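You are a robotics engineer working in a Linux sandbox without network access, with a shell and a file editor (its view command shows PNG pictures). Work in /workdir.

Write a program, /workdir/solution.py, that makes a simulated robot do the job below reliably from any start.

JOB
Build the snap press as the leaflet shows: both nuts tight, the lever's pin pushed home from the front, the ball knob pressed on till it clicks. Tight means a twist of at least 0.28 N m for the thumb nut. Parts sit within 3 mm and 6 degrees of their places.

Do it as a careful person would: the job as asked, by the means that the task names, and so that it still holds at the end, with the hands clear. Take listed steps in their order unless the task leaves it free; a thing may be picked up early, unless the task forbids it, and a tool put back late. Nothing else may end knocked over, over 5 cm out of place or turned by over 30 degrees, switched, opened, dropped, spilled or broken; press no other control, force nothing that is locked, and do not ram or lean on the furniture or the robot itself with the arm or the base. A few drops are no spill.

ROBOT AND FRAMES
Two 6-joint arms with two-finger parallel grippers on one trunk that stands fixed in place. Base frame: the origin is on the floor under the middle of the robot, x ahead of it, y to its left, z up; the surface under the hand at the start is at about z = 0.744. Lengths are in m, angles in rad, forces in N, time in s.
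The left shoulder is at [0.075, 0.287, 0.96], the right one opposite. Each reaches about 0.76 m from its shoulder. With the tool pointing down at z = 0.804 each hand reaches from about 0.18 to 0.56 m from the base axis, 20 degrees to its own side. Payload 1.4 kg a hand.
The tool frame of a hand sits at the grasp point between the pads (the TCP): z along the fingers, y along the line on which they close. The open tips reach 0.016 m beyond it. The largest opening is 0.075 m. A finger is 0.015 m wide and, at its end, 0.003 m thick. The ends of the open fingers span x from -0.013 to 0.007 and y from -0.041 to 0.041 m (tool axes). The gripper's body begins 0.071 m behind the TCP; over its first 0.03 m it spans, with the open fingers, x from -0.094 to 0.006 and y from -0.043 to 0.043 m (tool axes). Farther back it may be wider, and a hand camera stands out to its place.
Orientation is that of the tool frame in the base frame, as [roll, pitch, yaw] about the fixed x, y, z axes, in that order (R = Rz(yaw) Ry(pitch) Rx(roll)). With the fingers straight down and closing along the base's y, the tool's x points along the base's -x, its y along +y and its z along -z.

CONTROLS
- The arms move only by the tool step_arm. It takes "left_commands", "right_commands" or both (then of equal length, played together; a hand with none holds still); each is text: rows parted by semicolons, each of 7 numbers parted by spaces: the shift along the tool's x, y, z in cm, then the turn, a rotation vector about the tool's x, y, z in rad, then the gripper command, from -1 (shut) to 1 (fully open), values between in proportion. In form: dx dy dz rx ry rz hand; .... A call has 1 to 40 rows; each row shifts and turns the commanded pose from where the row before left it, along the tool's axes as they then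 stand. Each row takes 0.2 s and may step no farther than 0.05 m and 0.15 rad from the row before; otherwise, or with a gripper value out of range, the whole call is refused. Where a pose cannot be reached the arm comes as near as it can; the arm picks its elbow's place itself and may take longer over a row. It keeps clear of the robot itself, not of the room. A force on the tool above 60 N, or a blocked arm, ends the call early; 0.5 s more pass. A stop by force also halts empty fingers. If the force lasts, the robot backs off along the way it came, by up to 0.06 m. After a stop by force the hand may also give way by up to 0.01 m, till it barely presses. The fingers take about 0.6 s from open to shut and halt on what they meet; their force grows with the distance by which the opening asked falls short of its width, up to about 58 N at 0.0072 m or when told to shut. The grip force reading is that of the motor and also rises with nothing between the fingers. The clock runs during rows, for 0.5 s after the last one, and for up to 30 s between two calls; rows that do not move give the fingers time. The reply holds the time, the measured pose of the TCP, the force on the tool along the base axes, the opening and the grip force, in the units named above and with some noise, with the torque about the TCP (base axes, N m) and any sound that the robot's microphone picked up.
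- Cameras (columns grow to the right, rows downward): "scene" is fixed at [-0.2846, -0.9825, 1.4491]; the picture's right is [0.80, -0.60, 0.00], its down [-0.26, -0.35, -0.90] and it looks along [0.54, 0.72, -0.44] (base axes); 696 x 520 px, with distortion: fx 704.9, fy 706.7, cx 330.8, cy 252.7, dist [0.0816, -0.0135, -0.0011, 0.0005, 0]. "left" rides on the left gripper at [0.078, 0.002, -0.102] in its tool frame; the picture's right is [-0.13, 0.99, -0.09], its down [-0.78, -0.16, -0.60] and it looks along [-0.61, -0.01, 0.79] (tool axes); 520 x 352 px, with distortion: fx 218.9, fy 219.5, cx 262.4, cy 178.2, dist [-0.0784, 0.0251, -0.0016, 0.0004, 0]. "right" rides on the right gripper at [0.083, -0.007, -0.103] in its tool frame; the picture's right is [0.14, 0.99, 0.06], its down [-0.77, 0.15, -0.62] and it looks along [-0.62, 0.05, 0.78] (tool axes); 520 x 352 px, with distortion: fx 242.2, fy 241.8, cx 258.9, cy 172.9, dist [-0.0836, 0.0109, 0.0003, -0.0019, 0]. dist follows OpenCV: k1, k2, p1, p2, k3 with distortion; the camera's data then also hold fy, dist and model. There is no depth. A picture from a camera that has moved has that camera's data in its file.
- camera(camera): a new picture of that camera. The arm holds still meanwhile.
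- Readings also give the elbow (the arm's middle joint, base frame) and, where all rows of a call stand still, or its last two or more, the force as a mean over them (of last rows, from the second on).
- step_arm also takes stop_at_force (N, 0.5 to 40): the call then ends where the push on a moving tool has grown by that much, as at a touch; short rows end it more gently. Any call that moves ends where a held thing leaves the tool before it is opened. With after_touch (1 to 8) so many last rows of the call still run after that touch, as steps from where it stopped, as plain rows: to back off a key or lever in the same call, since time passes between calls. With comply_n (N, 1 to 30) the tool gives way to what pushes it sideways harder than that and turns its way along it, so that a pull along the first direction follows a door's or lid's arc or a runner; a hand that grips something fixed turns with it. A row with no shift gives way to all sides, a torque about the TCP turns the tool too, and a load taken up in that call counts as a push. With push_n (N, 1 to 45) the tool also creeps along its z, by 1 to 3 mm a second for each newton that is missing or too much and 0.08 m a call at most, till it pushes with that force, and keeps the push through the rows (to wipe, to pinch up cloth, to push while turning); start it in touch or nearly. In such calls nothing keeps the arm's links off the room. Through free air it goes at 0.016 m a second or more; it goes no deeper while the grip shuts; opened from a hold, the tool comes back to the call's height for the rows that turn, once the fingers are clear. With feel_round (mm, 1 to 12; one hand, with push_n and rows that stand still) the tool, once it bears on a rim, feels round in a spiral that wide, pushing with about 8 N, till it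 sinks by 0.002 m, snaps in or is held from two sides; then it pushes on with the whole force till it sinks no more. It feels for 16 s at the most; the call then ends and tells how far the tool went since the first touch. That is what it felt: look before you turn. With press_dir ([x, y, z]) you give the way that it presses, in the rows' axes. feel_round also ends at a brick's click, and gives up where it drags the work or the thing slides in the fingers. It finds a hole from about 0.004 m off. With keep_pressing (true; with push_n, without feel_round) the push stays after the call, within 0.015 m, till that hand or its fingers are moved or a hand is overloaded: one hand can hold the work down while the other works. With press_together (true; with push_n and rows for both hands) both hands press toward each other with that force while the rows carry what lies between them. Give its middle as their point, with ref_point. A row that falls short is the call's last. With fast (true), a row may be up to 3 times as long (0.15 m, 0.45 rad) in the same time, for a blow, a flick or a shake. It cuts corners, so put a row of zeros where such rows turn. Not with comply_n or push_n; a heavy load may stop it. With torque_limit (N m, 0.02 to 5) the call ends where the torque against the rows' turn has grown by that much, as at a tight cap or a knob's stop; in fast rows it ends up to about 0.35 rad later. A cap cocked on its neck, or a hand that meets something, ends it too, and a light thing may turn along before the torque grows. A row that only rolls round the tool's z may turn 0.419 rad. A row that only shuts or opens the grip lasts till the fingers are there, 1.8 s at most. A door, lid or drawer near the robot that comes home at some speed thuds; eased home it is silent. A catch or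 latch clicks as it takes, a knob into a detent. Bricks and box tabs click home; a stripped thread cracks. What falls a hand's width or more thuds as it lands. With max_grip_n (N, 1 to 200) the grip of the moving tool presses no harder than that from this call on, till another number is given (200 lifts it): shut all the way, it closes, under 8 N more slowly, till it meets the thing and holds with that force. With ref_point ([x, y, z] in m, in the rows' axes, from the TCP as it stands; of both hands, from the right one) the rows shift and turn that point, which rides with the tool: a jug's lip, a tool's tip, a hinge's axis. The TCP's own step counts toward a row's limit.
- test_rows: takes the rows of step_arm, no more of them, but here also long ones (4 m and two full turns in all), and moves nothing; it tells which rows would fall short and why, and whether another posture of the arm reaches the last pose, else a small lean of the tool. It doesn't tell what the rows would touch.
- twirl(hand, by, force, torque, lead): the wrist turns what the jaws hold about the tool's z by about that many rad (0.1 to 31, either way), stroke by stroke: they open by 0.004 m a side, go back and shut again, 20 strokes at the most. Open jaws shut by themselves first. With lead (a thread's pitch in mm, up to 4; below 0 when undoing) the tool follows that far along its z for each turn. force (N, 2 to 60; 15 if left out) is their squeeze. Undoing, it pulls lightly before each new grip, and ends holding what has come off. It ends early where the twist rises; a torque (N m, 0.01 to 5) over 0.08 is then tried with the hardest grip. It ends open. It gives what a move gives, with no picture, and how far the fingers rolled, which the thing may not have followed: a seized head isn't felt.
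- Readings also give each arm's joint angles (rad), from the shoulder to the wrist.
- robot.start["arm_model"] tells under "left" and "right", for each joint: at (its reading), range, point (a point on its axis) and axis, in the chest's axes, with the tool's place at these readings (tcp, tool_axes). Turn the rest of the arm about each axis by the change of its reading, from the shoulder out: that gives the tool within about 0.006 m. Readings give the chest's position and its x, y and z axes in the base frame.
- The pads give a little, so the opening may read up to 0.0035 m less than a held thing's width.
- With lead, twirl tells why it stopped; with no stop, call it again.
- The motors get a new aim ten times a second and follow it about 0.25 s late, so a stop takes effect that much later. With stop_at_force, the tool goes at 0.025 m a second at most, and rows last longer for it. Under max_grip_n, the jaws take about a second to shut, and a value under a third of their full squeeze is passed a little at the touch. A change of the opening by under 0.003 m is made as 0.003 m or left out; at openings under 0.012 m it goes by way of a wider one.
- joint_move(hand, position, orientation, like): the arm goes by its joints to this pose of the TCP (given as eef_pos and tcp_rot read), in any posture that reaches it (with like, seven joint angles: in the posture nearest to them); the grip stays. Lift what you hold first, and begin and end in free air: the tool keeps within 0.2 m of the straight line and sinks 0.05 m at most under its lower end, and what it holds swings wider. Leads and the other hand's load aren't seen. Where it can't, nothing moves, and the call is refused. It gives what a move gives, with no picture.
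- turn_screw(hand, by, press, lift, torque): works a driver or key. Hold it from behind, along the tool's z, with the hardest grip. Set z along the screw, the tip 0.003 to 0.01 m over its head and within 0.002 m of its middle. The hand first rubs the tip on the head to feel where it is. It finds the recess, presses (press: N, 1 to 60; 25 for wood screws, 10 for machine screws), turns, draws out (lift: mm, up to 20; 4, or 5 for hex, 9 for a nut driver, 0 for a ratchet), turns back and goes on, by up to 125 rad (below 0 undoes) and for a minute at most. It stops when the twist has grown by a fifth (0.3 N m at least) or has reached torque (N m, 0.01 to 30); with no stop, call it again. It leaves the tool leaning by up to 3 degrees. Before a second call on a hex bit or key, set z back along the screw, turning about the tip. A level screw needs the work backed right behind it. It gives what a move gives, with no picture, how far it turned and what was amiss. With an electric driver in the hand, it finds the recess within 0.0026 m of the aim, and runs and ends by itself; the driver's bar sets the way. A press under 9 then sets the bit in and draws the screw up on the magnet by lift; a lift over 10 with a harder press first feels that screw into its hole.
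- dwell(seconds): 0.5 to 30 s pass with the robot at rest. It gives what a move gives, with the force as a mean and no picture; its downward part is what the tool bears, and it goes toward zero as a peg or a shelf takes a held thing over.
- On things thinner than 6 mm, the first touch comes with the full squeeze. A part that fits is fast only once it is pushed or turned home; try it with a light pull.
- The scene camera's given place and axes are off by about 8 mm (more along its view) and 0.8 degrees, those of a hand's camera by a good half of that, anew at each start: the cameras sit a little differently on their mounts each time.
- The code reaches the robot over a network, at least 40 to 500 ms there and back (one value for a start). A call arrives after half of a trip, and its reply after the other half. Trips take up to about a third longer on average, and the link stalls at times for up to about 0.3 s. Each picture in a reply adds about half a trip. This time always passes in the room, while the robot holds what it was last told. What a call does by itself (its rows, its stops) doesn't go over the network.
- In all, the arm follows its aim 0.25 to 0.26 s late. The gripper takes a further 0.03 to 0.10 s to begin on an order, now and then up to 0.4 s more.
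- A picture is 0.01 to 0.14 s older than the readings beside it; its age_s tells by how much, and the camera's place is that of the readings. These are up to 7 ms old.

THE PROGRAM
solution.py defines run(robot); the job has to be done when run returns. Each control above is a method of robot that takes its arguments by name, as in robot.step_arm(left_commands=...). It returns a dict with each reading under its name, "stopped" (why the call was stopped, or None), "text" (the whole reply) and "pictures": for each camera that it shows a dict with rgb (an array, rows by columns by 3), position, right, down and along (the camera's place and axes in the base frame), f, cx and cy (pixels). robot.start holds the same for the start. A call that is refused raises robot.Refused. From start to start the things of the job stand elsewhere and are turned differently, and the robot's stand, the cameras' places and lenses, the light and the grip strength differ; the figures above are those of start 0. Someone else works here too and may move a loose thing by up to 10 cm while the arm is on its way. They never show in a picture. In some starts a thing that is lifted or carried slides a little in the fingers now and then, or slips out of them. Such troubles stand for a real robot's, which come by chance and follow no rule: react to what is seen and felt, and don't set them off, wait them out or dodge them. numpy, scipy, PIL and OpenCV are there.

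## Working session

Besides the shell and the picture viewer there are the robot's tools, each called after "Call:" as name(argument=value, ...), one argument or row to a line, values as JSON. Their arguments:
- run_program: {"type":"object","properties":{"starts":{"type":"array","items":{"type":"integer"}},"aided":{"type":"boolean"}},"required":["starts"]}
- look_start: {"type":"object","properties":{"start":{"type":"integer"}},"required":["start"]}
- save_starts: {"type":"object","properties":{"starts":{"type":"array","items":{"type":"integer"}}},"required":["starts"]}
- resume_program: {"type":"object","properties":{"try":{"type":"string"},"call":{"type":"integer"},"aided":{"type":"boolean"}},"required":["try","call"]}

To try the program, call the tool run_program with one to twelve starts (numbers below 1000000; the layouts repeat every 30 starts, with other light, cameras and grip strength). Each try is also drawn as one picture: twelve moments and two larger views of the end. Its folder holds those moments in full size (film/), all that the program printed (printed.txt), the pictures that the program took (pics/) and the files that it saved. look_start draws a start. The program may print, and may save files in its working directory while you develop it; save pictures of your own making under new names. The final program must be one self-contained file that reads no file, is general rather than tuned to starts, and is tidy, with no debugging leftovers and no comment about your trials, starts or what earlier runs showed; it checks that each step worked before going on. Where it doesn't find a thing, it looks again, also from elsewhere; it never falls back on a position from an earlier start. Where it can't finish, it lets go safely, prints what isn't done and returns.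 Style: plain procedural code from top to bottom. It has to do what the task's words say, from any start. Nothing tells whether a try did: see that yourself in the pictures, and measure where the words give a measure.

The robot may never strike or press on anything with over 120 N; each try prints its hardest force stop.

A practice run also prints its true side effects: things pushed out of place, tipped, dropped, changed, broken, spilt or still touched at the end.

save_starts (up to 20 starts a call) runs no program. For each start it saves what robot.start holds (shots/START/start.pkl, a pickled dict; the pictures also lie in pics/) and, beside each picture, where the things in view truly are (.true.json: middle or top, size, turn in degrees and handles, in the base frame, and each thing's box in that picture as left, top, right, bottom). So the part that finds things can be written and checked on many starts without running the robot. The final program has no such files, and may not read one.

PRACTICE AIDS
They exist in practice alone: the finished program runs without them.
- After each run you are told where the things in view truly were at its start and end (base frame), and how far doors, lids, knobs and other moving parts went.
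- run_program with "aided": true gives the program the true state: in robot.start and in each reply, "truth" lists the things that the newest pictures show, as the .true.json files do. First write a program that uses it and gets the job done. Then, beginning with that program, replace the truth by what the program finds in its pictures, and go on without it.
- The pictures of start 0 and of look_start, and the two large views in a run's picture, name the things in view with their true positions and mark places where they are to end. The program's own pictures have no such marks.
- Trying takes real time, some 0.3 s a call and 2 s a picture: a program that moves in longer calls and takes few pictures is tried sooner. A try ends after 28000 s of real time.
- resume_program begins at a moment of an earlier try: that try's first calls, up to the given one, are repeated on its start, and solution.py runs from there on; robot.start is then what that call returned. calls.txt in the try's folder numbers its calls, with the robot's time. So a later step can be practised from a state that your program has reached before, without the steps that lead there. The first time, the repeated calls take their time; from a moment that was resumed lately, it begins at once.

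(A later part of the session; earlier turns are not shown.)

```bash
cd /workdir; cat src/k_fitting.py
```

```text
# ---------------------------------------------------------------- fitting parts
# The joints stick and slip by more than the parts' clearance. So a part is leaned, set down short of
# its opening and dragged across it: its edge dips in, and the opening guides it.

PEGS = ('lower die', 'ram', 'lever', 'pin')
# These have entered if they go so deep under little more than such a push.
PRESS_FITS = {'pin': (0.005, 13), 'knob': (0.011, 5)}
LEAN = 5 * DEG
# The die table goes corner first, the knob downward: the lever would give way to any other side.
WAYS_ACROSS = {'die table': turn(EZ, (45, 135, 225, 315)), 'knob': turn(EZ, (75, 90, 105))}


def over_seat(name, offset, lean=(0, 0, 0)):
    return tool_for(name, seat_of(name) @ leading_end(name) @ pose(offset, lean) @ inverse(leading_end(name)))


def move_part(name, offset, lean=(0, 0, 0), force=None):
    hand, point = things[name]['hand'], (frame_of(name) @ leading_end(name))[:3, 3]
    glide(hand, over_seat(name, offset, lean), 0.004, None if force is None else torques_for(hand, point, seat_of(name)[:3, :3] @ force))
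    print('      ', (np.array(offset) * 1000).round(1), force, (offset_of(name) * 1000).round(1), rel(name)[3:].round(1), arms[hand]['force'])
    return offset_of(name)


def ways_across(name, mouth):
    """The directions in which a part can be dragged, each with its lean, the best first."""
    hand, kind = things[name]['hand'], kind_of(name)
    ways = WAYS_ACROSS.get(kind, ROUND[::2] if PINCHES[kind][0] is ROUND else TWO_WAYS)[:, :3, 0]
    leans = np.cross(EZ, ways) * (LEAN if kind in PEGS else -LEAN)
    joints = joints_wanted(hand, over_seat(name, mouth * EZ, leans))
    gaps = gaps_of(hand, joints, arms[hand]['width'], [name])[0].min(1)
    in_plane = np.abs(ways @ (inverse(things[name]['frame'])[:3, 1]))
    order = np.argsort(in_plane - 10 * np.minimum(room_to_move(joints), 0.1) - 300 * np.minimum(gaps, 0.003))
    return [(ways[k], leans[k]) for k in order[:4] if k == order[0] or room_to_move(joints[k]) > -0.05]


def drag_in(name, mouth, way, lean, hands):
    side, hover = np.cross(EZ, way), (mouth + 0.004) * EZ - 0.003 * way
    move_part(name, offset_of(name) * (1, 1, 0) + (mouth + 0.008) * EZ, lean, np.zeros(3))
    move_part(name, hover + 0.002 * EZ, lean)
    watch(name, hands)
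    for _ in range(6):
        miss = move_part(name, hover, lean) - hover
        if abs(miss @ side) < 0.0006 and length(miss) < 0.002:
            break
    aside = np.zeros(3)
    for step in range(9):
        offset = move_part(name, (mouth - 0.001) * EZ + (step - 3) * MM * way + aside, lean, 0.45 * step * way - 2.5 * EZ)
        aside -= 0.5 * side * (offset @ side)
        if offset[2] < mouth - 0.004 or offset @ way > (0.006 if name == 'pin' else 0.003):
            break
    if length(offset[:2]) > (0.008 if offset[2] < mouth - 0.004 else 0.006 if name == 'pin' else 0.005):
        return False
    if name == 'pin':
        move_part(name, offset - 0.002 * EZ, lean, 0.2 * step * way - 7 * EZ)
    if name in PRESS_FITS:
        depth, most = PRESS_FITS[name]
        return press_in(name, mouth - depth, most + min(3 * len(things[name]['tried']), 12))
    return start_thread(name, mouth) if kind_of(name) == 'nut' else sink(name, mouth - 0.009, 3)


def sink(name, level, tries):
    """Lowers a part that has found its opening, rocking it and pressing harder where it sticks."""
    offset, stuck = offset_of(name), 0
    centre, lowest = np.clip(offset[:2], -0.001, 0.001), offset[2]
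    while offset[2] > level + 0.002 and stuck < tries:
        rock = min(stuck, 3) * np.array([np.cos(2.4 * stuck), np.sin(2.4 * stuck), (-1) ** stuck])
        offset = move_part(name, (*centre, max(level, offset[2] - 0.015)), rock * DEG, rock * (0.4, 0.4, 0) - 1.5 * stuck * EZ)
        stuck, lowest = (0, offset[2]) if offset[2] < lowest - 0.0015 else (stuck + 1, lowest)
    return stuck < tries


def press_in(name, level, most):
    """Pushes a tight part in as far as a level or a click, rocking it and pushing harder where it sticks."""
    offset = offset_of(name)
    push, centre, astray = (7, offset[:2] / 2, 0.009) if name == 'pin' else (4, np.zeros(2), 0.014)
    for step in range(30):
        if offset[2] < level or push > most or length(offset[:2]) > astray or things[name]['fast']:
            break
        rock = 1.2 * DEG * np.array([np.cos(2.4 * step), np.sin(2.4 * step), (-1) ** step]) * (offset[2] > 0.003)
        before, offset = offset, move_part(name, (*centre, offset[2] - 0.002), rock, -push * np.r_[(offset[:2] - centre) / 0.1, 1])
        push += most if state['readings']['stopped'] else 3 * (offset[2] > before[2] - 0.001)
    return offset[2] < level and length(offset[:2]) < astray or things[name]['fast']


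def call_other_eye(name, mouths):
    """Brings the other hand's camera to where the part goes in; gives the hands that see it."""
    hand, form = things[name]['hand'], things[name]['shape']
    other = OTHER[hand]
    points = apply(seat_of(name) @ shift(z=mouths[-1] + 0.008), form['rim'][form['rim'][:, 2] < form['low'][2] + 20, :3] * MM)
    tools = over_seat(name, np.outer(np.linspace(0, mouths[0] + 0.02, 4), EZ))
    beside = joints_wanted(hand, np.array([*tools, backed_off(tools[0], 0.035)]))
    return [hand] + [other] * face(other, points, 0.12 + form['high'][1] * 0.5 * MM, [camera_frame(hand)], [name], beside)


def insert(name):
    """Brings a held part over its seat and into each opening on its way; gives the hands that see it."""
    hand, mouths, outside = things[name]['hand'], np.array(SEATS[name][2]) * things[name]['size'] * MM, not is_engaged(name)
    things[name]['tried'].append(over_seat(name, np.zeros(3)))
    park(OTHER[hand])
    if outside:
        go(hand, joints_wanted(hand, over_seat(name, (mouths[0] + 0.018) * EZ)))
    hands = [hand, OTHER[hand]] if name == 'pin' else call_other_eye(name, mouths)
    watch(name, hands)
    if outside and name == 'pin':
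        sight_shaft(name)
    if outside:
        move_part(name, (mouths[0] + 0.008) * EZ)
    for mouth in mouths[kind_of(name) in ('spring', 'guide bar'):]:
        ways = ways_across(name, mouth)
        for attempt in range(7):
            if attempt == 6 or not sink(name, mouth + 0.008, 6):
                draw_back(name)
                raise Trouble('the %s does not go in' % name)
            if not attempt and offset_of(name)[2] < mouth - 0.006 or drag_in(name, mouth, *ways[attempt % len(ways)], hands):
                break
        print('entered', name, attempt + 1)
    return hands


def draw_back(name):
    """Draws a part out of its seat, pulling harder while it sticks."""
    level = (SEATS[name][2][0] + 20) * MM
    for pull in range(1, 20, 3):
        if move_part(name, offset_of(name) * (1, 1, 0) + level * EZ, force=pull * EZ)[2] > level - 0.014:
            break
```

```bash
cd /workdir; cat src/j_handling.py
```

```text
# ---------------------------------------------------------------- taking and setting down

LEVER_PLAY = doubt_of(0, 0, 1.5, 1.5)
DRAWN_BY = {'die table': [(0, 0, 10)], 'fence': [(0, 28, 27), (0, -28, 27)]}


def widest_opening(hand, tool, least):
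    """How far the fingers can open at a pose without coming close to anything."""
    openings = np.minimum(least + np.arange(0, 0.017, 0.002), OPEN)
    gaps = np.hstack([gaps_of(hand, np.tile(joints_wanted(hand, backed_off(tool, distance)), (len(openings), 1)), openings)[0]
                      for distance in (0, 0.02, 0.035)])
    return openings[(gaps > np.minimum(gaps[0], 0.008) - 0.0005).all(1).cumprod().sum() - 1]


def close_in(hand, tool, tolerance):
    """Glides to a pose, and again while the fingers stand to one side of it."""
    for _ in range(4):
        glide(hand, tool, 0.005)
        if abs((tool - arms[hand]['tool'])[:3, 3] @ tool[:3, 1]) < tolerance:
            break


def first_view(hand, tool):
    """A posture some way behind a grasp in which the arm keeps clear of the room."""
    shifts = RANDOM.normal(size=(60, 3)) * np.linspace(0, 0.03, 60)[:, None]
    views = within_reach(joints_wanted(hand, pose(shifts) @ backed_off(tool, 0.09)))
    gaps = gaps_of(hand, views, arms[hand]['opening'])[0].min(1)
    return views[np.argmax(np.minimum(gaps, 0.016) - 0.1 * length(shifts))]


def approach(name, hand, grasp, opening):
    """Brings the fingers to a thing, looking on the way whether it is still there."""
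    arm, loose, shots = arms[hand], not things[name]['hand'], []
    if loose:
        park(OTHER[hand])
    arm['opening'] = min(opening + 0.02, OPEN)
    for distance, least in ((0.09, 0.4), (0.035, 0.35), (0.005, 0.25)):
        tool = frame_of(name) @ grasp
        if distance > 0.05:
            go(hand, first_view(hand, tool))
        elif distance > 0.01:
            arm['opening'] = opening and widest_opening(hand, tool, opening)
            go(hand, joints_wanted(hand, backed_off(tool, distance)))
        else:
            for stage in (0.024, 0.014, distance):
                close_in(hand, backed_off(tool, stage), (arm['opening'] - opening) / 4 + 0.0015)
        shots.append(look(hand))
        missing = shots[-1]['seen'].get(name, 1) <= least - 0.08 * (kind_of(name) in FAINT)
        if missing or loose and turn_if_reversed(name, shots):
            things[name]['lost'] = loose and (missing or not confirm(name, shots))
            glide(hand, backed_off(arm['tool'], max(0.035 - distance, 0)), 0.008)
            raise Trouble('the %s is not where it was' % name)
    for _ in range(3):
        if length((frame_of(name) @ grasp - arm['tool'])[:3, 3]) > 0.002:
            glide(hand, frame_of(name) @ grasp, 0.003)


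def withdraw(hand, opening):
    set_jaws(hand, opening)
    glide(hand, backed_off(arms[hand]['tool'], 0.035), 0.008)


def grip(name, hold):
    hand, grasp, width = hold['hand'], hold['grasp'], hold['width']
    arm, thing = arms[hand], things[name]
    set_jaws(hand, 0)
    print('grip', name, hand, 'w %.1f %.1f s %.3f' % (width * 1000, arm['width'] * 1000, things[name]['size']), ((frame_of(name) @ hold['entry'] - arm['tool'])[:3, 3] * 1000).round(1))
    if not -0.004 < arm['width'] - width < 0.002:
        withdraw(hand, hold['opening'])
        thing['lost'] = not thing['hand']
        raise Trouble('the fingers missed the ' + name)
    if name == 'die table' and abs(arm['width'] - 0.052 * thing['size']) < 0.002:
        fuse(slopes_of(name)[6:], np.log([(arm['width'] + 0.00085) / 0.052 / thing['size']]), 0.002)
    slopes = tool_slopes(hand, frame_of(name)[:3, 3])
    slopes[:6], slopes[6] = 0, slopes_of(name)[6]
    miss = difference(inverse(arm['tool']) @ frame_of(name) @ hold['entry'], pose()) * (1, 0, 1, 0, 1, 0)
    believe(name, arm['tool'] @ nudged(pose(), miss) @ inverse(grasp), thing['size'], slopes, np.array([1, 0.4, 1, 10, 20, 10, 0]) * MM, hand)


def follow_slide(name, shots):
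    """Fits a held thing to pictures; where it fits badly, tries whether it has slid or turned in the fingers."""
    before, shares = snapshot(), shares_of(name, shots)
    if min(shares, default=1) <= 0.4 and name != 'pin':
        guesses = [(max(np.mean(shares) + 0.1, 0.46), snapshot())]
        for x, z, angle in RANDOM.normal(size=(50, 3)) * (0.002, 0.002, 16):
            recall(before)
            things[name]['frame'] = shift(x, 0, PAD + z) @ turn(EY, angle) @ shift(z=-PAD) @ things[name]['frame']
            loosen(name, np.array([2, 0.3, 2, 10, 70, 10, 0]) * MM)
            guesses.append((sum(shares_of(name, shots)[:len(shares)]) / len(shares) - abs(angle) / 1000, snapshot()))
        print('slid?', name, np.round(shares, 2), np.round([guesses[0][0], max(guess[0] for guess in guesses[1:])], 2))
        recall(max(guesses, key=lambda guess: guess[0])[1])


def watch(name, hands):
    """Looks how a held thing sits in the fingers and by the press."""
    thing, held = things[name], things[name]['frame']
    if name == 'knob':
        loosen('lever', LEVER_PLAY)
    shots = [look(hand, built()) for hand in hands]
    loosen(name, doubt_of(0.05, 0.05, 0.1, 0.1))
    follow_slide(name, sorted(shots, key=lambda shot: shot['hand'] != thing['hand']))
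    if name == 'pin':
        # These views tell where the end of its head is, but not how it is turned.
        thing['frame'] = pose((thing['frame'] - held)[:3] @ (0, 0, 0.013, 1)) @ held
    if abs(difference(thing['frame'], held)[4]) > 10 * DEG:
        raise Trouble('the %s has turned in the fingers' % name)
    if not is_engaged(name) and turn_if_reversed(name, shots):
        raise Trouble('the %s lies the other way round' % name)


def shaft_evidence(shot, frame):
    """How straight the stripes of light and shade run along the pin's shaft, if the pin has this frame; from 0 to 1."""
    size, head = things['pin']['size'], things['pin']['shape']['solids'][:1]
    pixels, shown = sightings(shot, apply(frame, np.outer(np.arange(-25, -2), EZ) * size * MM), all_bodies(['pin']) + [(head, frame, size)])
    course, radius = pixels[-1] - pixels[0], 0.0045 / length((frame - shot['camera'])[:3, 3]) * shot['f'] + 1
    span = length(course) * shown.mean()
    if span < 5:
        return 0
    across = np.outer(np.arange(-radius, radius, 0.5), unit(course)[::-1] * (1, -1))
    slopes = np.diff(sample(shot['image'], pixels[shown, None] + across, cv2.INTER_CUBIC)[..., 0])
    return (slopes.mean(0) ** 2).sum() / ((slopes ** 2).mean(0).sum() + 10) * min(span / 15, 1)


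def sight_shaft(pin):
    """Shows the pin from the side to the other hand's camera, before several backgrounds, to see whether it has turned."""
    hand, held, angles = things[pin]['hand'], things[pin]['frame'], np.arange(-135, 136)
    middle, start = pose(held[:3] @ (0, 0, 0.007, 1)), arms[hand]['tool']
    holds, evidence = middle @ turn(EY, angles) @ inverse(middle) @ held, 0.5 * (angles == 0) - np.abs(angles) / 200
    for rise in (0.024, 0.012, 0):
        arrive(hand, within_reach(joints_wanted(hand, shift(z=rise / 2) @ backed_off(start, rise))))
        shot = look(OTHER[hand], built())
        evidence += [shaft_evidence(shot, frame) for frame in arms[hand]['tool'] @ holds]
    print('shaft', angles[evidence.argmax()], evidence.max().round(2), angles[np.argsort(-evidence)[1]], evidence[115:156:5].round(1), evidence[np.abs(angles) > 20].max().round(2))
    things[pin]['frame'] = holds[evidence.argmax()]
    if abs(angles[evidence.argmax()]) > 10:
        raise Trouble('the pin has turned in the fingers')


def pick_up(name, hold):
    hand = hold['hand']
    print('pick', name, hand, round(hold['cost'], 1), 'skew %.0f' % (length(difference(hold['entry'], hold['grasp'])[3:]) / DEG))
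    if np.isinf(hold['cost']):
        raise Trouble('no grasp reaches the ' + name)
    approach(name, hand, hold['entry'], hold['opening'])
    lift, things[name]['taken from'] = lift_for(name), frame_of(name)
    grip(name, hold)
    glide(hand, pose(lift) @ arms[hand]['tool'], 0.005, np.zeros(6))
    watch(name, [hand])


def let_go(name, hands):
    """Opens the hand and draws it back; gives what the hands see then."""
    hand = things[name]['hand']
    believe(name, frame_of(name), things[name]['size'], slopes_of(name), doubt_of(1, 1, 1.5, 1.5))
    glide(hand, arms[hand]['tool'], load=np.zeros(6))
    withdraw(hand, arms[hand]['width'] + 2 * JAW_PLAY)
    return [look(hand, [other for other in present() if other != name]) for hand in hands]


def put_down(name, frame):
    hand = things[name]['hand']
    park(OTHER[hand])
    go(hand, joints_wanted(hand, tool_for(name, shift(z=0.02) @ frame)))
    watch(name, [hand])
    for height in (0.008, -0.003):
        glide(hand, tool_for(name, shift(z=height) @ frame), 0.004, np.zeros(6))
    shots = let_go(name, [hand])
    things[name]['rests'] += 1
    believe(name, frame, things[name]['size'], slopes_of('base', frame[:3, 3]), doubt_of(3, 0.5, 1, 3))
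    confirm(name, shots)


def tool_for(name, frame):
    return frame @ inverse(things[name]['frame'])


def set_aside(name, limit=np.inf):
    """Sets a held part down where it is best taken up again, unless that costs more than a limit."""
    hand, choices = things[name]['hand'], [(1000, things[name]['taken from'])]
    if is_engaged(name):
        draw_back(name)
    for enough in (4, 5, 7, 10, 30):
        _, places, onward = onward_costs(name, True)
        costs, tools = costs_at(name, hand, places, 0.02 * EZ, inverse(things[name]['frame'])[None], np.array([arms[hand]['width']]))
        choices += zip(costs[:, 0] + np.minimum(onward, 100), tools[:, 0] @ things[name]['frame'])
        cost, frame = min(choices, key=lambda choice: choice[0])
        if cost < enough:
            break
    print('aside', name, round(cost, 1))
    if cost < limit:
        put_down(name, frame)
    return cost < limit


def empty_hands(keep):
    for name in reversed(SEATS):
        if things[name]['hand'] and name not in keep:
            set_aside(name)


def hand_over(name):
    """Passes a held part to the other hand, if they can meet."""
    giver = things[name]['hand']
    empty_hands([name])
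    offer, hold = meeting(name)
    if hold:
        park(hold['hand'])
        go(giver, offer)
        watch(name, [giver])
        approach(name, hold['hand'], hold['entry'], hold['opening'])
        grip(name, hold)
        withdraw(giver, arms[giver]['width'] + 2 * JAW_PLAY)
        watch(name, [hold['hand'], giver])
    return bool(hold)


def ready_for_seat(name, good):
    """Whether the held thing can reach its seat; if not, it is set down or handed over for a better grasp."""
    hand = things[name]['hand']
    (cost,), (tool,) = costs_at_seat(name, hand, inverse(things[name]['frame'])[None], np.array([arms[hand]['width']]))
    print('carry', name, round(cost, 1))
    if cost > good and (set_aside(name, min(2 * cost, PASSING + 2 * good)) or 2 * cost > PASSING and (hand_over(name) or set_aside(name, 2 * cost))):
        return False
    things[name]['frame'] = inverse(tool) @ seat_of(name)
    return True


def draw_near(name):
    """Draws a part that no grasp reaches towards the robot, with the shut fingertips in one of its holes."""
    frame, count = frame_of(name), 4000
    hand = min(HANDS, key=lambda hand: length(frame[:3, 3] - FOOT[hand]))
    outward = unit((frame[:3, 3] - FOOT[hand]) * (1, 1, 0))
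    yaws, pitches, rolls, swerves, spans = RANDOM.uniform((-50, 15, -100, -70, 0.02), (50, 70, 100, 70, 0.08), (count, 5)).T
    holes = apply(frame, np.array(DRAWN_BY[name]) * things[name]['size'] * MM)
    tools = pointing(np.arctan2(outward[1], outward[0]) / DEG + yaws, pitches, rolls)
    tools = pose(RANDOM.choice(holes, count)) @ tools @ shift(-0.005 * np.cos(rolls * DEG), 0, -0.016)
    pulls = apply(turn(EZ, swerves), -outward[None])[:, 0] * spans[:, None]
    costs = cost_of(name, hand, tools, np.zeros(count), pulls) + np.abs(rolls) / 100 + 40 * pulls @ outward
    costs[np.abs(pulls @ frame[:3, 0]) > (0.25 if name == 'fence' else 1) * spans] = np.inf
    room = [gaps_to_room(*thing_beads(name, pose(pulls * part) @ frame), [name], floor=False).min(1) for part in (0, 0.5, 1)]
    costs[np.minimum(*room[1:]) < np.minimum(room[0], 0.012)] = np.inf
    best = costs.argmin()
    print('draw', name, round(costs[best], 1), np.round([yaws[best], pitches[best], rolls[best]]), (pulls[best] * 1000).round())
    if np.isfinite(costs[best]):
        approach(name, hand, inverse(frame) @ shift(z=0.006) @ tools[best], 0)
        start = frame_of(name) @ inverse(frame) @ tools[best]
        for part in (0, 0.5, 1):
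            glide(hand, pose(part * pulls[best]) @ start, 0.004, torques_for(hand, start[:3, 3], -2.5 * EZ))
        glide(hand, shift(z=0.03) @ arms[hand]['tool'], 0.006, np.zeros(6))
        things[name].update(frame=pose(pulls[best]) @ frame, lost=True)


def gap_between(name, frames, other):
    (centres, radii), size = thing_beads(name, frames), things[other]['size'] * MM
    return (distance_to(things[other]['shape']['solids'], apply(inverse(frame_of(other)), centres) / size) * size - radii).min()


def move_away(name):
    hold = hold_for(name, aside=True)
    if hold['cost'] < 30:
        pick_up(name, hold)
        set_aside(name)


def uncover(name):
    """Moves the head, which is large enough to hide a part, so that the part is next sought where the head lay."""
    if 'head' in present() and not things['head']['built']:
        things[name]['frame'] = frame_of('head')
        move_away('head')


def clear_around(name, margin):
    """Sets aside the parts that lie on the base, or nearer than a margin to the way by which a part is lifted."""
    for other in SEATS:
        if other != name and other in present() and not things[other]['built'] and not things[other]['hand'] and not is_engaged(other):
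            lifted = shift(z=np.arange(4, 21, 4) * MM) @ frame_of(name)
            on_base = gap_between(other, shift(z=-0.005) @ frame_of(other), 'base') < -0.0015
            if on_base or gap_between(name, lifted, other) < margin and kind_of(other) not in ON_PEGS:
                move_away(other)


def hold_for(name, aside=False):
    """Finds a good hold on a part; failing that, looks closer, makes room round the part and draws it nearer."""
    for remedy in range(6):
        if remedy == 2:
            empty_hands([])
        if things[name]['lost'] or remedy == 1:
            seek(name)
        if things[name]['lost']:
            empty_hands([])
            uncover(name)
            raise Trouble('the %s is not to be seen' % name)
        if not aside and not is_engaged(name):
            clear_around(name, 0.04 if remedy == 2 else -0.001)
        hold = choose_grasp(name, aside)
        far = name in DRAWN_BY and min(length(frame_of(name)[:2, 3] - at[:2]) for at in FOOT.values()) > 0.54
        if hold['cost'] < (30 if remedy > 3 or remedy and not far else 8):
            break
        if 2 <= remedy < 5 and far:
            draw_near(name)
    return hold


def take(name):
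    """Gets a part into a hand in such a way that it can go to its seat."""
    for good in (2.5, 4, 5, 7, 12, 30):
        if not things[name]['hand']:
            pick_up(name, hold_for(name))
        if is_engaged(name) or ready_for_seat(name, good):
            return
    raise Trouble('the %s does not come to hand' % name)
```

```bash
cd /workdir; grep -v '^       \[' runs/048_start76/log.txt | awk '/look/{l=$2;next}{print l,$0}' | cut -c1-130 | awk '$1>=1040' | head -150
```

```text
 restored; differs [np.float64(0.3), np.float64(0.2)]
 CHECKPOINT 773 10 pin t=1322
 pick lever left 2.4 skew 0
1042    pressed [0.3 0.3 0.8 0.7 0.6 0.3]
1042    [1054] stopped in row 2 (right hand): the arm was blocked; the commanded pose is now the measured one stopped in row 2 (ri
1057    pressed [ 0.3 -0.3  6.1 -2.6 -1.1  1.1]
1065 confirm pin [0.6  0.77] [ 0.2 -0.1  5.8 -1.   0.8  0. ]
1065 confirm lever [0.65 0.61] [-0.1 -0.1 -0.2 -0.5  0.2  0.5]
1065 pick pin right 1.2 skew 0
1075 grip pin right w 16.9 15.9 s 0.968 [-0.4 -0.7 -1.6]
1094    pressed [ 2.1 -0.1  1.9  0.1  0.4 -0.6]
1110    pressed [ 2.  -0.2  2.3  0.2  0.  -1.2]
1114 confirm pin [0.64] [ 0.1  0.  -0.9  0.6  2.1  0. ]
1114 confirm lever [0.63] [ 0.1  0.2  1.  -1.8  3.4  0.3]
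1114 DONE lever [ 0.1  0.2  1.  -1.8  3.4  0.3]
1114 DONE pin [ 0.   0.  -0.9  0.6  2.   0. ]
1114 CHECKPOINT 1114 11 knob t=1850
1114 pick knob left 0.8 skew 0
1123 grip knob left w 32.1 32.1 s 0.968 [ 1.4 -1.6  0.7]
1129 carry knob 0.3
1219 Trying again: the knob does not go in
1237 bore 0.42 6.0 0.44
1237 carry knob 0.4
1326 Trying again: the knob does not go in
1347 bore 0.94 8.0 0.32
1347 carry knob 0.4
1430 Trying again: the knob does not go in
1430 aside knob 3.1
1447 confirm knob [0.79] [-126.8  142.5  -86.8   69.9   70.8  -67.4]
1447 pick knob left 0.9 skew 0
1462 grip knob left w 32.1 30.5 s 0.968 [ 1.2 -1.9  0.9]
1472 bore 1.26 7.0 0.44
1472 carry knob 0.3
1511 entered knob 3
1511    [1534]  heard: snap
1537    swing 5.4
1540    swing 2.3
1543    swing 1.5
1546    swing 1.4
1549    swing -0.1
1554 confirm knob [0.62 0.79] [-0.3  0.   1.2  2.4 -2.2 -0.2]
1554 DONE knob [-0.3  0.   1.2  2.4 -2.2 -0.2]
1554 BUILT
1554 CHECKPOINT 1556 end t=2519
```

```bash
cd /workdir; awk '/look/{l=$2;next}{print l,$0}' runs/048_start76/log.txt | cut -c1-150 | awk '$1>=1129 && $1<=1180' | sed 's/  */ /g' | head -70
```

```text
1129 carry knob 0.3
1133 [ 0. 0. 27.4] None [-3.2 2.7 34.5] [ 2.2 -0.3 0.3] [-0.6 0.2 -0.3]
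1133 [-1. 1. 27.4] [0. 0. 0.] [-2.9 2.6 33.8] [ 1.8 -0.5 0.5] [0.7 0.4 0. ]
1133 [-1. 1. 27.4] [-0.295 0.27 -1.5 ] [-6. 1.1 30.9] [ 0.6 0.8 -0.7] [0. 0.3 0.5]
1133 [-1. 1. 27.4] [0. 0. 0.] [-3.6 1.4 33.3] [ 1.2 -0.2 -0.1] [-1.4 -0.8 -0.2]
1133 [-1. 1. 27.4] [-0.295 0.27 -1.5 ] [-3.9 -0.6 30.2] [ 0.4 0.7 -0.9] [-0.9 -0.2 0.3]
1133 [-1. 1. 27.4] [ 0.07 -0.797 -3. ] [-6.3 -4.8 25.2] [ 0. -1. 1.4] [1.1 0.8 0.3]
1133 [-6.3 -4.8 27.4] [0. 0. 0.] [-8.4 -6. 32.9] [ 6.2 -2. 0.2] [ 0.5 0.4 -0.3]
1133 [-0.8 -2.9 25.4] None [-2. -4. 30.1] [ 6.2 -1.6 -0.1] [-0.6 -0.4 -0.4]
1143 [-0.8 -2.9 23.4] None [-3.3 -1.2 29.9] [ 6.4 -1.8 0.2] [ 0. 0.3 -0.2]
1143 [-0.8 -2.9 23.4] None [-2.6 -1.4 29.9] [ 6.3 -1.9 0.4] [-1.9 -0.4 -0.5]
1143 [-0.8 -2.9 23.4] None [-0.1 -2.2 29.9] [ 6.4 -2. 0.1] [ 0. -0.4 -0.2]
1143 [-0.8 -2.9 23.4] None [-2.6 0. 29.8] [ 6.3 -2. 0.6] [-0.2 -1.4 0.5]
1143 [-0.8 -2.9 23.4] None [-1.8 0.6 30. ] [ 6.3 -2.2 0.6] [-0.7 0.2 -0.3]
1143 [-0.8 -2.9 23.4] None [-1.6 1.1 29.8] [ 6.2 -2.2 0.9] [-0.9 0.5 0.3]
1143 [-0.8 -2.9 18.4] [ 0. 0. -2.5] [-6.1 0.4 19.9] [ 5.2 -1.4 1.4] [ 0.9 2.5 -0.2]
1143 [ 2.4 -2.7 18.4] [ 0.116 0.435 -2.5 ] [-2.1 -0.3 20.4] [ 5.4 -1.4 1.2] [-0.3 0.2 0.3]
1143 [ 3.6 -2. 18.4] [ 0.233 0.869 -2.5 ] [-1.9 0.7 20.3] [ 5.4 -1.4 1.2] [-1.4 1.8 0.4]
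1143 [ 4.8 -1.3 18.4] [ 0.349 1.304 -2.5 ] [-1. 3.6 20.7] [ 5.5 -1.4 1.7] [-0.1 1.4 0.4]
1143 [ 0. 0. 18.7] [ 0.039 -0.142 -4. ] [-3. 2.5 20.4] [ 1.6 -0.1 2. ] [-1.5 0.6 -0.6]
1143 [ 0. 0. 18.4] [ 0.211 -0.175 -7. ] [-5.2 2.8 20. ] [-0.6 0.5 -0.1] [0.4 3. 0. ]
1143 [-5.2 2.8 27.4] [0. 0. 0.] [-7.7 5.3 29.9] [ 5.7 -0.2 0.7] [ 0.6 -0.3 -0.9]
1143 [-0. -3. 25.4] None [-1.2 -0.4 29.2] [ 5.9 -0.4 0.9] [-1.8 0.8 -0.2]
1159 [-0. -3. 23.4] None [-2.4 1.9 28.3] [ 6.2 -0.6 1.1] [1.8 0.3 0.3]
1159 [-0. -3. 23.4] None [ 0.4 0. 28.3] [ 6.2 -0.7 0.7] [0.6 0.2 0.1]
1159 [-0. -3. 23.4] None [-1.5 1.1 28.6] [ 6.4 -0.4 0.8] [ 1.5 0. -1.3]
1159 [-0. -3. 23.4] None [-3.2 2.5 28.5] [ 6.3 -0.5 1.2] [-0.1 0.4 -0.5]
1159 [-0. -3. 23.4] None [-2.4 2. 28.4] [ 6.2 -0.5 1.2] [-0.3 -0.2 0.8]
1159 [-0. -3. 23.4] None [-2.1 1.8 28.4] [ 6.2 -0.7 1.2] [ 0.4 0.2 -0.7]
1159 [-0. -3. 18.4] [ 0. 0. -2.5] [-3.9 -0.3 20.1] [ 5.6 -0.1 1.2] [ 0.3 2.8 -0.2]
1159 [ 1.9 -2. 18.4] [ 0. 0.45 -2.5 ] [-2.1 1. 20.8] [ 5.7 -0.2 1.4] [-1.9 -0.3 0.2]
1159 [ 3. -1. 18.4] [ 0. 0.9 -2.5] [-1.9 1.4 20.6] [ 5.7 -0.2 1.4] [-0.6 0.7 -0.1]
1159 [ 3.9 -0. 18.4] [ 0. 1.35 -2.5 ] [-0.1 4.3 20.8] [ 5.7 -0.2 1.6] [-0.6 1.5 1. ]
1159 [ 0. 0. 18.8] [ 0.002 -0.171 -4. ] [-5.7 2.6 20.5] [ 1.6 -0.3 2.4] [ 1.2 1.4 -0.5]
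1159 [ 0. 0. 18.5] [ 0.4 -0.179 -7. ] [-6.9 2. 19.9] [-0.4 0.7 0.3] [ 0.1 3.7 -1. ]
1159 [-6.9 2. 27.4] [0. 0. 0.] [-8.5 3.8 31.1] [5.7 0.7 0.9] [ 0.4 0.6 -0.3]
1159 [ 0.8 -2.9 25.4] None [-1.3 -0.9 30.3] [5.7 0.5 1.1] [-0.6 -0.5 -0.6]
1175 [ 0.8 -2.9 23.4] None [-2. 2.5 29.3] [6.1 0.5 1.3] [0.3 0.5 0.7]
1175 [ 0.8 -2.9 23.4] None [-0.4 2.2 29.2] [6.1 0.5 0.9] [-0.9 -0.9 0.2]
1175 [ 0.8 -2.9 23.4] None [-0.6 2. 29.1] [6. 0.5 0.9] [-0.5 -1.1 -0.9]
1175 [ 0.8 -2.9 23.4] None [-0.5 2.1 29.1] [6.2 0.5 1. ] [-0.5 -0.1 -0.1]
1175 [ 0.8 -2.9 23.4] None [-0. 2. 29.] [6.1 0.6 0.8] [-1.3 -1. -0.5]
1175 [ 0.8 -2.9 23.4] None [-0.5 2. 28.8] [6.2 0.6 0.9] [-0.5 0.1 -0.2]
1175 [ 0.8 -2.9 18.4] [-0. 0. -2.5] [-3.4 -0.3 19.7] [5.2 1.4 1.2] [ 0.8 1.2 -0.2]
1175 [ 2.1 -1.5 18.4] [-0.116 0.435 -2.5 ] [-2.2 0.7 20.2] [5.3 1.1 1.3] [-0.7 0.4 0.1]
1175 [ 2.8 -0.3 18.4] [-0.233 0.869 -2.5 ] [-1.9 2.3 20. ] [5.4 1.1 1.6] [-1.4 2. 0.7]
1175 [ 3.2 0.9 18.4] [-0.349 1.304 -2.5 ] [-1.6 5. 20.6] [5.4 1. 1.8] [0. 0.2 1.6]
1175 [-1.6 5. 27.4] [0. 0. 0.] [-3.7 7.1 34.8] [ 5.7 -2.1 1.2] [ 1.3 0.4 -0.6]
1175 [-0.8 -2.9 25.4] None [-0.7 0.3 31.4] [ 5.9 -2. 0.6] [ 0.7 0.1 -1.2]
```

```bash
cd /workdir; awk '/look/{l=$2;next}{print l,$0}' runs/048_start76/log.txt | cut -c1-150 | awk '$1>=1010 && $1<=1115' | sed 's/  */ /g' | head -110; cat src/f_motion.py
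```

```text
1010 [ 1.5 -2.6 30.1] None [ 0.2 -2.7 30.6] [-4.2 -2.1 0. ] [-1.2 -0.7 0.8]
1010 [ 1.5 -2.6 30.1] None [-0. -2.7 30.7] [-4.1 -2.2 0.2] [-0.1 0.4 -0.8]
1010 [ 1.5 -2.6 30.1] None [ 1.2 -3.1 29.8] [-4.4 -2.4 -0. ] [ 0. -0.8 0.5]
1010 [ 1.5 -2.6 25.1] [-0. 0. -2.5] [ 0.6 -3.2 25.2] [-4.5 -2.7 0.2] [-2.7 0.8 0.4]
1010 [ 1.5 -1.4 25.1] [-0.225 0.39 -2.5 ] [ 1.2 -1.7 24.1] [-4.4 -2.2 -0.2] [-1.2 0.7 -1.8]
1010 [ 0.9 -0.6 25.1] [-0.45 0.779 -2.5 ] [ 0.9 -2.5 23.7] [-4.4 -2.7 -0.1] [0.1 0.8 0.8]
1010 [ 0.6 0.3 25.1] [-0.675 1.169 -2.5 ] [ 0.1 -0.8 23.9] [-4.5 -2.6 -0. ] [-1.7 -1.2 -0.5]
1010 [ 0.2 1.3 25.1] [-0.9 1.559 -2.5 ] [ 0.4 -0.2 24.2] [-4.7 -2.6 0.1] [-1.6 -2.5 -1.2]
1010 [-0.4 2.1 25.1] [-1.125 1.949 -2.5 ] [ 0.3 -0.2 23.6] [-5.2 -2.7 0. ] [-4. -2.7 1.4]
1010 [-0.9 2.9 25.1] [-1.35 2.338 -2.5 ] [ 0.3 -0.2 23.6] [-5.1 -3.1 0.2] [-2.8 -3. 0.8]
1010 [-1.5 3.7 25.1] [-1.575 2.728 -2.5 ] [ 0.6 0. 23.7] [-5. -3.1 0.2] [-4.1 -3.7 2.8]
1010 [-2.2 4.5 25.1] [-1.8 3.118 -2.5 ] [ 0.3 1.2 23.4] [-4.8 -3.4 -0.1] [-3.5 -3.7 1.9]
1010 [ 0.3 1.2 21.4] [-0.8 1.386 -7. ] [ 0.4 1.4 20.4] [-4.5 -2.2 -0.2] [-6.2 0.9 -2.4]
1010 entered pin 1
1010 [ 0.2 0.7 18.4] [-0.015 -0.05 -7. ] [ 0.4 1.9 17.8] [1.3 0.2 1.2] [-4.1 2.7 -2.2]
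1010 [ 0.2 0.7 15.8] [-0.015 -0.08 -7. ] [ 0.3 1.5 16. ] [-0.8 1. -1.4] [-5.2 1.1 -0.2]
1010 [ 0.2 0.7 14. ] [-0.006 -0.054 -7. ] [ 0.7 2. 13.3] [ 0. -1.1 1.2] [-5.7 0.1 -2.2]
1010 [ 0.2 0.7 11.3] [-0.035 -0.089 -7. ] [0.3 1.9 9. ] [ 0.5 1.1 -1.2] [-6.6 0.5 0.6]
1010 [0.2 0.7 7. ] [-0.003 -0.083 -7. ] [0.8 1.8 6.9] [-1.1 0. 1.4] [-7.4 -1.4 -1.2]
1010 [0.2 0.7 4.9] [-0.039 -0.074 -7. ] [0.9 2. 4.6] [ 0.7 -0.6 -1.3] [-5.2 2.3 0.1]
1010 [0.2 0.7 2.6] [-0.045 -0.09 -7. ] [0.4 1.8 1.7] [-0.1 1.2 1.1] [-5.5 1.8 -0.8]
1010 [ 0.2 0.7 -0.3] [-0.009 -0.074 -7. ] [0.5 1.7 0. ] [ 0.1 0.2 -0.2] [-5.1 1.2 -0.4]
1010 [ 0.2 0.7 -2. ] [-0.018 -0.068 -7. ] [ 0.9 1.9 -0.5] [ 0.6 -0. -0. ] [-8.3 -0.3 1.1]
1010 [ 0.2 0.7 -2.5] [ -0.065 -0.122 -10. ] [ 0.5 2.6 -0.8] [ 0.6 -0.2 -0.2] [-13.9 -0.7 0.8]
1010 [ 0.2 0.7 -2.8] [ -0.038 -0.246 -13. ] [ 0.5 2.5 -0.6] [ 0.5 0.1 -0.3] [-13.4 0.3 -0.6]
1010 [ 0.2 0.7 -2.6] [ -0.044 -0.279 -16. ] [ 0.4 2.7 -0.3] [ 0.6 0.2 -0.2] [-12.7 1.8 -0.8]
1010 [ 0.2 0.7 -2.3] [ -0.035 -0.375 -19. ] [ 0.7 3.2 -0.5] [ 0.6 0.2 -0.2] [-16.9 1.8 -1.5]
1010 [ 0.2 0.7 -2.5] [ -0.097 -0.554 -22. ] [ 0.9 3.5 -0.6] [ 0.6 -0. -0.2] [-23. 0.6 0.2]
1010 [ 0.2 0.7 -2.6] [ -0.165 -0.702 -25. ] [ 0.5 3.4 -0.6] [ 0.7 0.1 -0.3] [-23.9 1.1 -0.5]
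1010 [ 0.2 0.7 -2.6] [ -0.084 -0.751 -28. ] [ 0.6 3.6 -0.8] [ 0.6 0.2 -0.3] [-25.2 3.9 -2. ]
1010 [ 0. 0. -0.8] [0. 0. 0.] [0.7 1. 0.4] [0.7 0.6 0.2] [ 3.6 5.7 -2.4]
1042 pressed [0.3 0.3 0.8 0.7 0.6 0.3]
1042 [ 0. 0.3 -1.2] [-0. -0.022 -7. ] [ 0.2 -1.5 -2.2] [-0.2 0.1 -0.1] [-10.3 -2.4 0.4]
1042 [ 0. 0.3 -4.2] [-0.013 0.124 -7. ] [ 0.4 1.6 -0.2] [ 0.9 -0. -0.1] [-8.4 0.6 0.8]
1042 [ 0. 0.3 -2.2] [ -0.04 -0.131 -10. ] [ 0.3 2. -0.4] [ 0.7 0. -0.2] [-12.4 -0.2 0.9]
1042 [ 0. 0.3 -2.4] [ -0.038 -0.225 -13. ] [ 0.1 2. -0.3] [ 0.7 0.2 -0.4] [-12.8 1.3 -1.4]
1042 [ 0. 0.3 -2.3] [ -0.022 -0.277 -16. ] [ 0.5 2.2 -0.4] [ 0.8 0.2 -0.1] [-11.5 3.4 -2.7]
1042 [ 0. 0.3 -2.4] [ -0.092 -0.361 -19. ] [ 0.6 2.5 -0.4] [ 0.7 0.2 -0. ] [-16.1 1.3 -1.9]
1042 [ 0. 0.3 -2.4] [ -0.134 -0.483 -22. ] [ 0.7 2.9 -0.7] [ 0.7 0.2 -0.2] [-21.1 2. -1.4]
1042 [ 0. 0.3 -2.7] [ -0.181 -0.659 -25. ] [ 0.6 3.1 -0.5] [ 0.7 0.1 -0.2] [-22. 3.1 -0.3]
1042 [ 0. 0.3 -2.5] [ -0.161 -0.795 -28. ] [ 0.6 3.3 -0.7] [ 0.7 0.1 -0.2] [-23.4 4.8 -0.9]
1042 [ 0. 0.3 -2.7] [ -0.183 -0.943 -31. ] [ 0.9 3.5 -0.6] [ 0.8 0.1 -0.3] [-25. 4.6 -2.2]
1042 [ 0. 0.3 -2.6] [ -0.292 -1.089 -34. ] [ 0.2 4. -0.5] [ 0.7 0.1 -0.3] [-26.7 5. -2.4]
1042 [1054] stopped in row 2 (right hand): the arm was blocked; the commanded pose is now the measured one stopped in row 2 (right hand): the arm w
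1042 [ 0. 0.3 -2.5] [ -0.055 -1.356 -37. ] [-1.9 12.2 10.5] [ 5.2 2.2 -1.1] [-4.6 -3. 1. ]
1042 [-0. 0. 10.5] [0. 0. 0.] [ 1.2 -2.4 5.4] [-2.9 -1.1 1.2] [ 6. 8.1 -2.3]
1057 pressed [ 0.3 -0.3 6.1 -2.6 -1.1 1.1]
1065 confirm pin [0.6 0.77] [ 0.2 -0.1 5.8 -1. 0.8 0. ]
1065 confirm lever [0.65 0.61] [-0.1 -0.1 -0.2 -0.5 0.2 0.5]
1065 pick pin right 1.2 skew 0
1075 grip pin right w 16.9 15.9 s 0.968 [-0.4 -0.7 -1.6]
1080 [-0.1 -0.4 3.8] [ 0.008 0.028 -7. ] [ 0.4 -2.8 2.2] [0.7 0.1 1. ] [-7. 1. 0.]
1080 [-0.1 -0.4 0.2] [-0.038 0.167 -7. ] [0.4 0.2 3.8] [0.6 0.4 0.3] [-7.8 -1.1 1.2]
1080 [-0.1 -0.4 1.8] [ -0.052 -0.056 -10. ] [0.7 0.9 1. ] [ 0.6 -1.1 0.6] [-9.2 0.1 -0.3]
1080 [-0.1 -0.4 -1. ] [ -0.077 -0.132 -10. ] [ 1.2 0.9 -0.1] [ 0.4 -0.4 -0. ] [-11.2 0.6 0. ]
1080 [-0.1 -0.4 -2.1] [ -0.129 -0.133 -10. ] [ 1. 1. -0.1] [ 0.4 -0.3 0. ] [-13.2 -1.3 1.8]
1080 [-0.1 -0.4 -2.1] [ -0.139 -0.181 -13. ] [ 0.9 1.5 -0.2] [ 0.3 -0.3 -0. ] [-14.8 -0.2 0.4]
1080 [-0.1 -0.4 -2.2] [ -0.16 -0.299 -16. ] [ 0.7 1.7 -0. ] [ 0.3 -0.2 -0.1] [-17. 0.7 1.6]
1080 [-0.1 -0.4 -2. ] [ -0.155 -0.394 -19. ] [0.4 2.1 0. ] [ 0.4 -0.1 -0.1] [-20.7 0.6 0.8]
1080 [-0.1 -0.4 -2. ] [ -0.121 -0.555 -22. ] [ 0.2 2.2 -0.1] [ 0.3 -0.1 -0.1] [-23.3 0.9 0.1]
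1080 [-0.1 -0.4 -2.1] [ -0.089 -0.643 -25. ] [0.5 2.6 0.1] [ 0.1 -0.2 -0.4] [-25.7 1.5 0.9]
1080 [-0.1 -0.4 -1.9] [ -0.171 -0.847 -28. ] [ 0.3 3. -0.3] [ 0.3 -0.1 -0.4] [-28.4 2.3 1.1]
1080 [ 0. 0. -0.3] [0. 0. 0.] [ 1. -0.4 0.3] [ 0.2 0.4 -0.4] [-0.3 1.4 0.1]
1094 pressed [ 2.1 -0.1 1.9 0.1 0.4 -0.6]
1094 [ 1. -0. -0.1] [-0.068 0.002 -7. ] [1.8 0.2 0.8] [ 0.3 0.4 -0.2] [-9.1 -2.1 0.2]
1094 [ 1. -0. -1.2] [-0.056 -0.015 -7. ] [1.7 1.2 1.9] [0.6 0.6 0.1] [-8.3 0. -0.9]
1094 [ 1. -0. -0.1] [ -0.069 -0.127 -10. ] [1.3 1.2 1.8] [ 0.4 0.6 -0.1] [-12.5 0.8 2.5]
1094 [ 1. -0. -0.2] [ -0.04 -0.16 -13. ] [1.4 1.8 1.9] [0.4 0.1 0.1] [-15.4 3. 3.1]
1094 [ 1. -0. -0.1] [ -0.065 -0.285 -16. ] [1.8 2. 1.6] [ 0.5 0.2 -0.1] [-18.4 0.6 1.4]
1094 [ 1. -0. -0.4] [ -0.154 -0.385 -19. ] [1.5 2.3 1.1] [ 0.5 0.2 -0.1] [-21.3 2.7 0.3]
1094 [ 1. -0. -0.9] [ -0.106 -0.514 -22. ] [1.1 2.3 1.4] [0.4 0.1 0. ] [-25.9 1.4 3.5]
1094 [ 1. -0. -0.6] [ -0.041 -0.593 -25. ] [1.2 2.8 1.4] [ 0.5 0.2 -0.1] [-27.9 2.7 1.8]
1094 [ 1. -0. -0.6] [ -0.061 -0.799 -28. ] [1.3 2.8 1.5] [ 0.5 0.2 -0.1] [-31. 3.1 1.1]
1094 [ 1. -0. -0.5] [ -0.099 -0.87 -31. ] [1.5 3.2 1.6] [ 0.5 0.1 -0.3] [-31.9 2.7 1.7]
1094 [ 1. -0. -0.4] [ -0.179 -1.085 -34. ] [1.8 3.6 1.2] [ 0.5 0. -0.4] [-34.6 2.3 -1. ]
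1094 [ 1. -0. -0.8] [ -0.294 -1.362 -37. ] [1.7 3.7 1.3] [ 0.4 0. -0.4] [-37.3 4.5 -0.3]
1094 [ 1. -0. -0.7] [ -0.296 -1.505 -40. ] [1.6 3.9 1.1] [ 0.4 -0. -0.5] [-40.8 3.8 3. ]
1094 [0. 0. 1.1] [0. 0. 0.] [2.4 0.1 1.8] [ 0.2 0.1 -1.2] [-2.2 1. 0.3]
1110 pressed [ 2. -0.2 2.3 0.2 0. -1.2]
1114 confirm pin [0.64] [ 0.1 0. -0.9 0.6 2.1 0. ]
1114 confirm lever [0.63] [ 0.1 0.2 1. -1.8 3.4 0.3]
1114 DONE lever [ 0.1 0.2 1. -1.8 3.4 0.3]
1114 DONE pin [ 0. 0. -0.9 0.6 2. 0. ]
1114 CHECKPOINT 1114 11 knob t=1850
1114 pick knob left 0.8 skew 0
# ---------------------------------------------------------------- moving
# A joint rests anywhere within its friction's play around its command. So commands lead the wanted
# angles by a bias and by that play, both of which are learnt from the moves made in free air.

WEIGHTS = {'die table': 0.5, 'fence': 0.8, 'guide bar': 1.6, 'ram': 0.4, 'head': 2.0, 'lever': 1.6}
STRIDE = np.array([0.08, 0.08, 0.08, 0.13, 0.13, 0.14])


class Trouble(Exception):
    """A step did not work."""


def foot_error(hand, frames):
    errors = arms[hand]['errors']
    step = errors[10:16] + errors[17:23] + np.zeros(frames.shape[:-2] + (6,))
    step[..., :3] += np.cross(errors[13:16], frames[..., :3, 3] - FOOT[hand])
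    return step


def joints_wanted(hand, tool):
    """The joint readings at which the tool truly has this pose."""
    return joints_for(hand, nudged(tool, -foot_error(hand, tool))) - arms[hand]['to_joints'] @ arms[hand]['errors']


def check_holds():
    for name, thing in things.items():
        if thing['hand'] and arms[thing['hand']]['width'] < 0.004:
            believe(name, frame_of(name), thing['size'], slopes_of(name), doubt_of(5, 5, 5, 5))
            thing['lost'] = True
            raise Trouble('the %s slipped out' % name)


def command(hand, aims, **options):
    """Sends commanded tool poses as rows."""
    arm, rows = arms[hand], []
    for aim in aims:
        step = difference(aim, arm['aim'])
        count = int(max(length(step[:3]) / 0.048, length(step[3:]) / 0.145)) + 1
        for _ in range(count):
            local = in_axes_of(arm['aim'])[:6, :6] @ step / count
            rows.append(' '.join('%.6f' % value for value in (*local[:3] * 100, *local[3:], 2 * arm['opening'] / OPEN - 1)))
            arm['aim'] = nudged(arm['aim'], step / count)
    for first in range(0, len(rows), 40):
        reply = state['robot'].step_arm(**{hand + '_commands': ';'.join(rows[first:first + 40])}, **options)
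        take_readings(reply)
        if 'knob' in held_by(hand) and re.search('heard:.*(snap|click)', reply['text']):
            things['knob']['fast'] = True
        if reply['stopped'] or 'out of reach' in reply['text']:
            arm.update(aim=arm['read'], adrift=True)
        check_holds()
        if arm['aim'] is arm['read']:
            return False
    return True


def reset_aim(hand):
    """After a stop the commanded pose is only roughly known; this sets it to where the tool is."""
    arm, where = arms[hand], [list(state['readings'][hand + key]) for key in ('_eef_pos', '_tcp_rot', '_joint angles')]
    try:
        reply = state['robot'].joint_move(hand=hand, position=where[0], orientation=where[1], like=where[2])
    except state['robot'].Refused:
        return
    arm.update(aim=arm['read'], adrift=bool(reply['stopped']))
    take_readings(reply)
    check_holds()


def payload(hand, joints):
    """The joint torques that bear what a hand holds."""
    torques, tool = np.zeros(6), tool_at(hand, joints)
    for name in held_by(hand):
        middle = apply(tool @ things[name]['frame'], things[name]['shape']['middle'][None] * MM)[0]
        torques += WEIGHTS.get(name, 0) * (lever_arm(middle - tool[:3, 3]) @ jacobian(hand, joints))[2]
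    return torques


def follow(hand, path, load=None):
    """Takes the joints through these angles, one set a row, while their extra torques rise to the load."""
    arm = arms[hand]
    heading = np.clip(np.diff(np.vstack([arm['joints'], path]), axis=0) / 0.001, -1, 1)
    loads = np.linspace(arm['load'], np.zeros(6) if load is None else load, len(path) + 1)[1:]
    leads = arm['bias'] + heading * FRICTION + (loads + payload(hand, path[-1])) / STIFFNESS
    aims = tool_at(hand, np.clip(path + leads, LOWEST + 0.01, HIGHEST - 0.01))
    done = command(hand, [*aims, aims[-1]])
    if done and load is None and not arm['load'].any():
        arm['bias'] = np.clip(arm['bias'] + 0.2 * np.clip(path[-1] - arm['joints'], -0.01, 0.01), -0.02, 0.02)
    arm['load'] = loads[-1]
    return done


def glide(hand, tool, stride=0.012, load=None):
    """Moves the tool straight to a pose."""
    start = arms[hand]['tool']
    steps = between(np.zeros(6), difference(tool, start), stride * np.array([1, 1, 1, 8, 8, 8]))
    return follow(hand, joints_wanted(hand, nudged(start, steps)), load)


def torques_for(hand, point, force, torque=(0, 0, 0)):
    arm = arms[hand]
    return np.r_[force, torque] @ lever_arm(point - arm['tool'][:3, 3]) @ jacobian(hand, arm['joints'])


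def set_jaws(hand, opening):
    arms[hand]['opening'] = min(opening, OPEN)
    command(hand, [arms[hand]['aim']] * 3)
```

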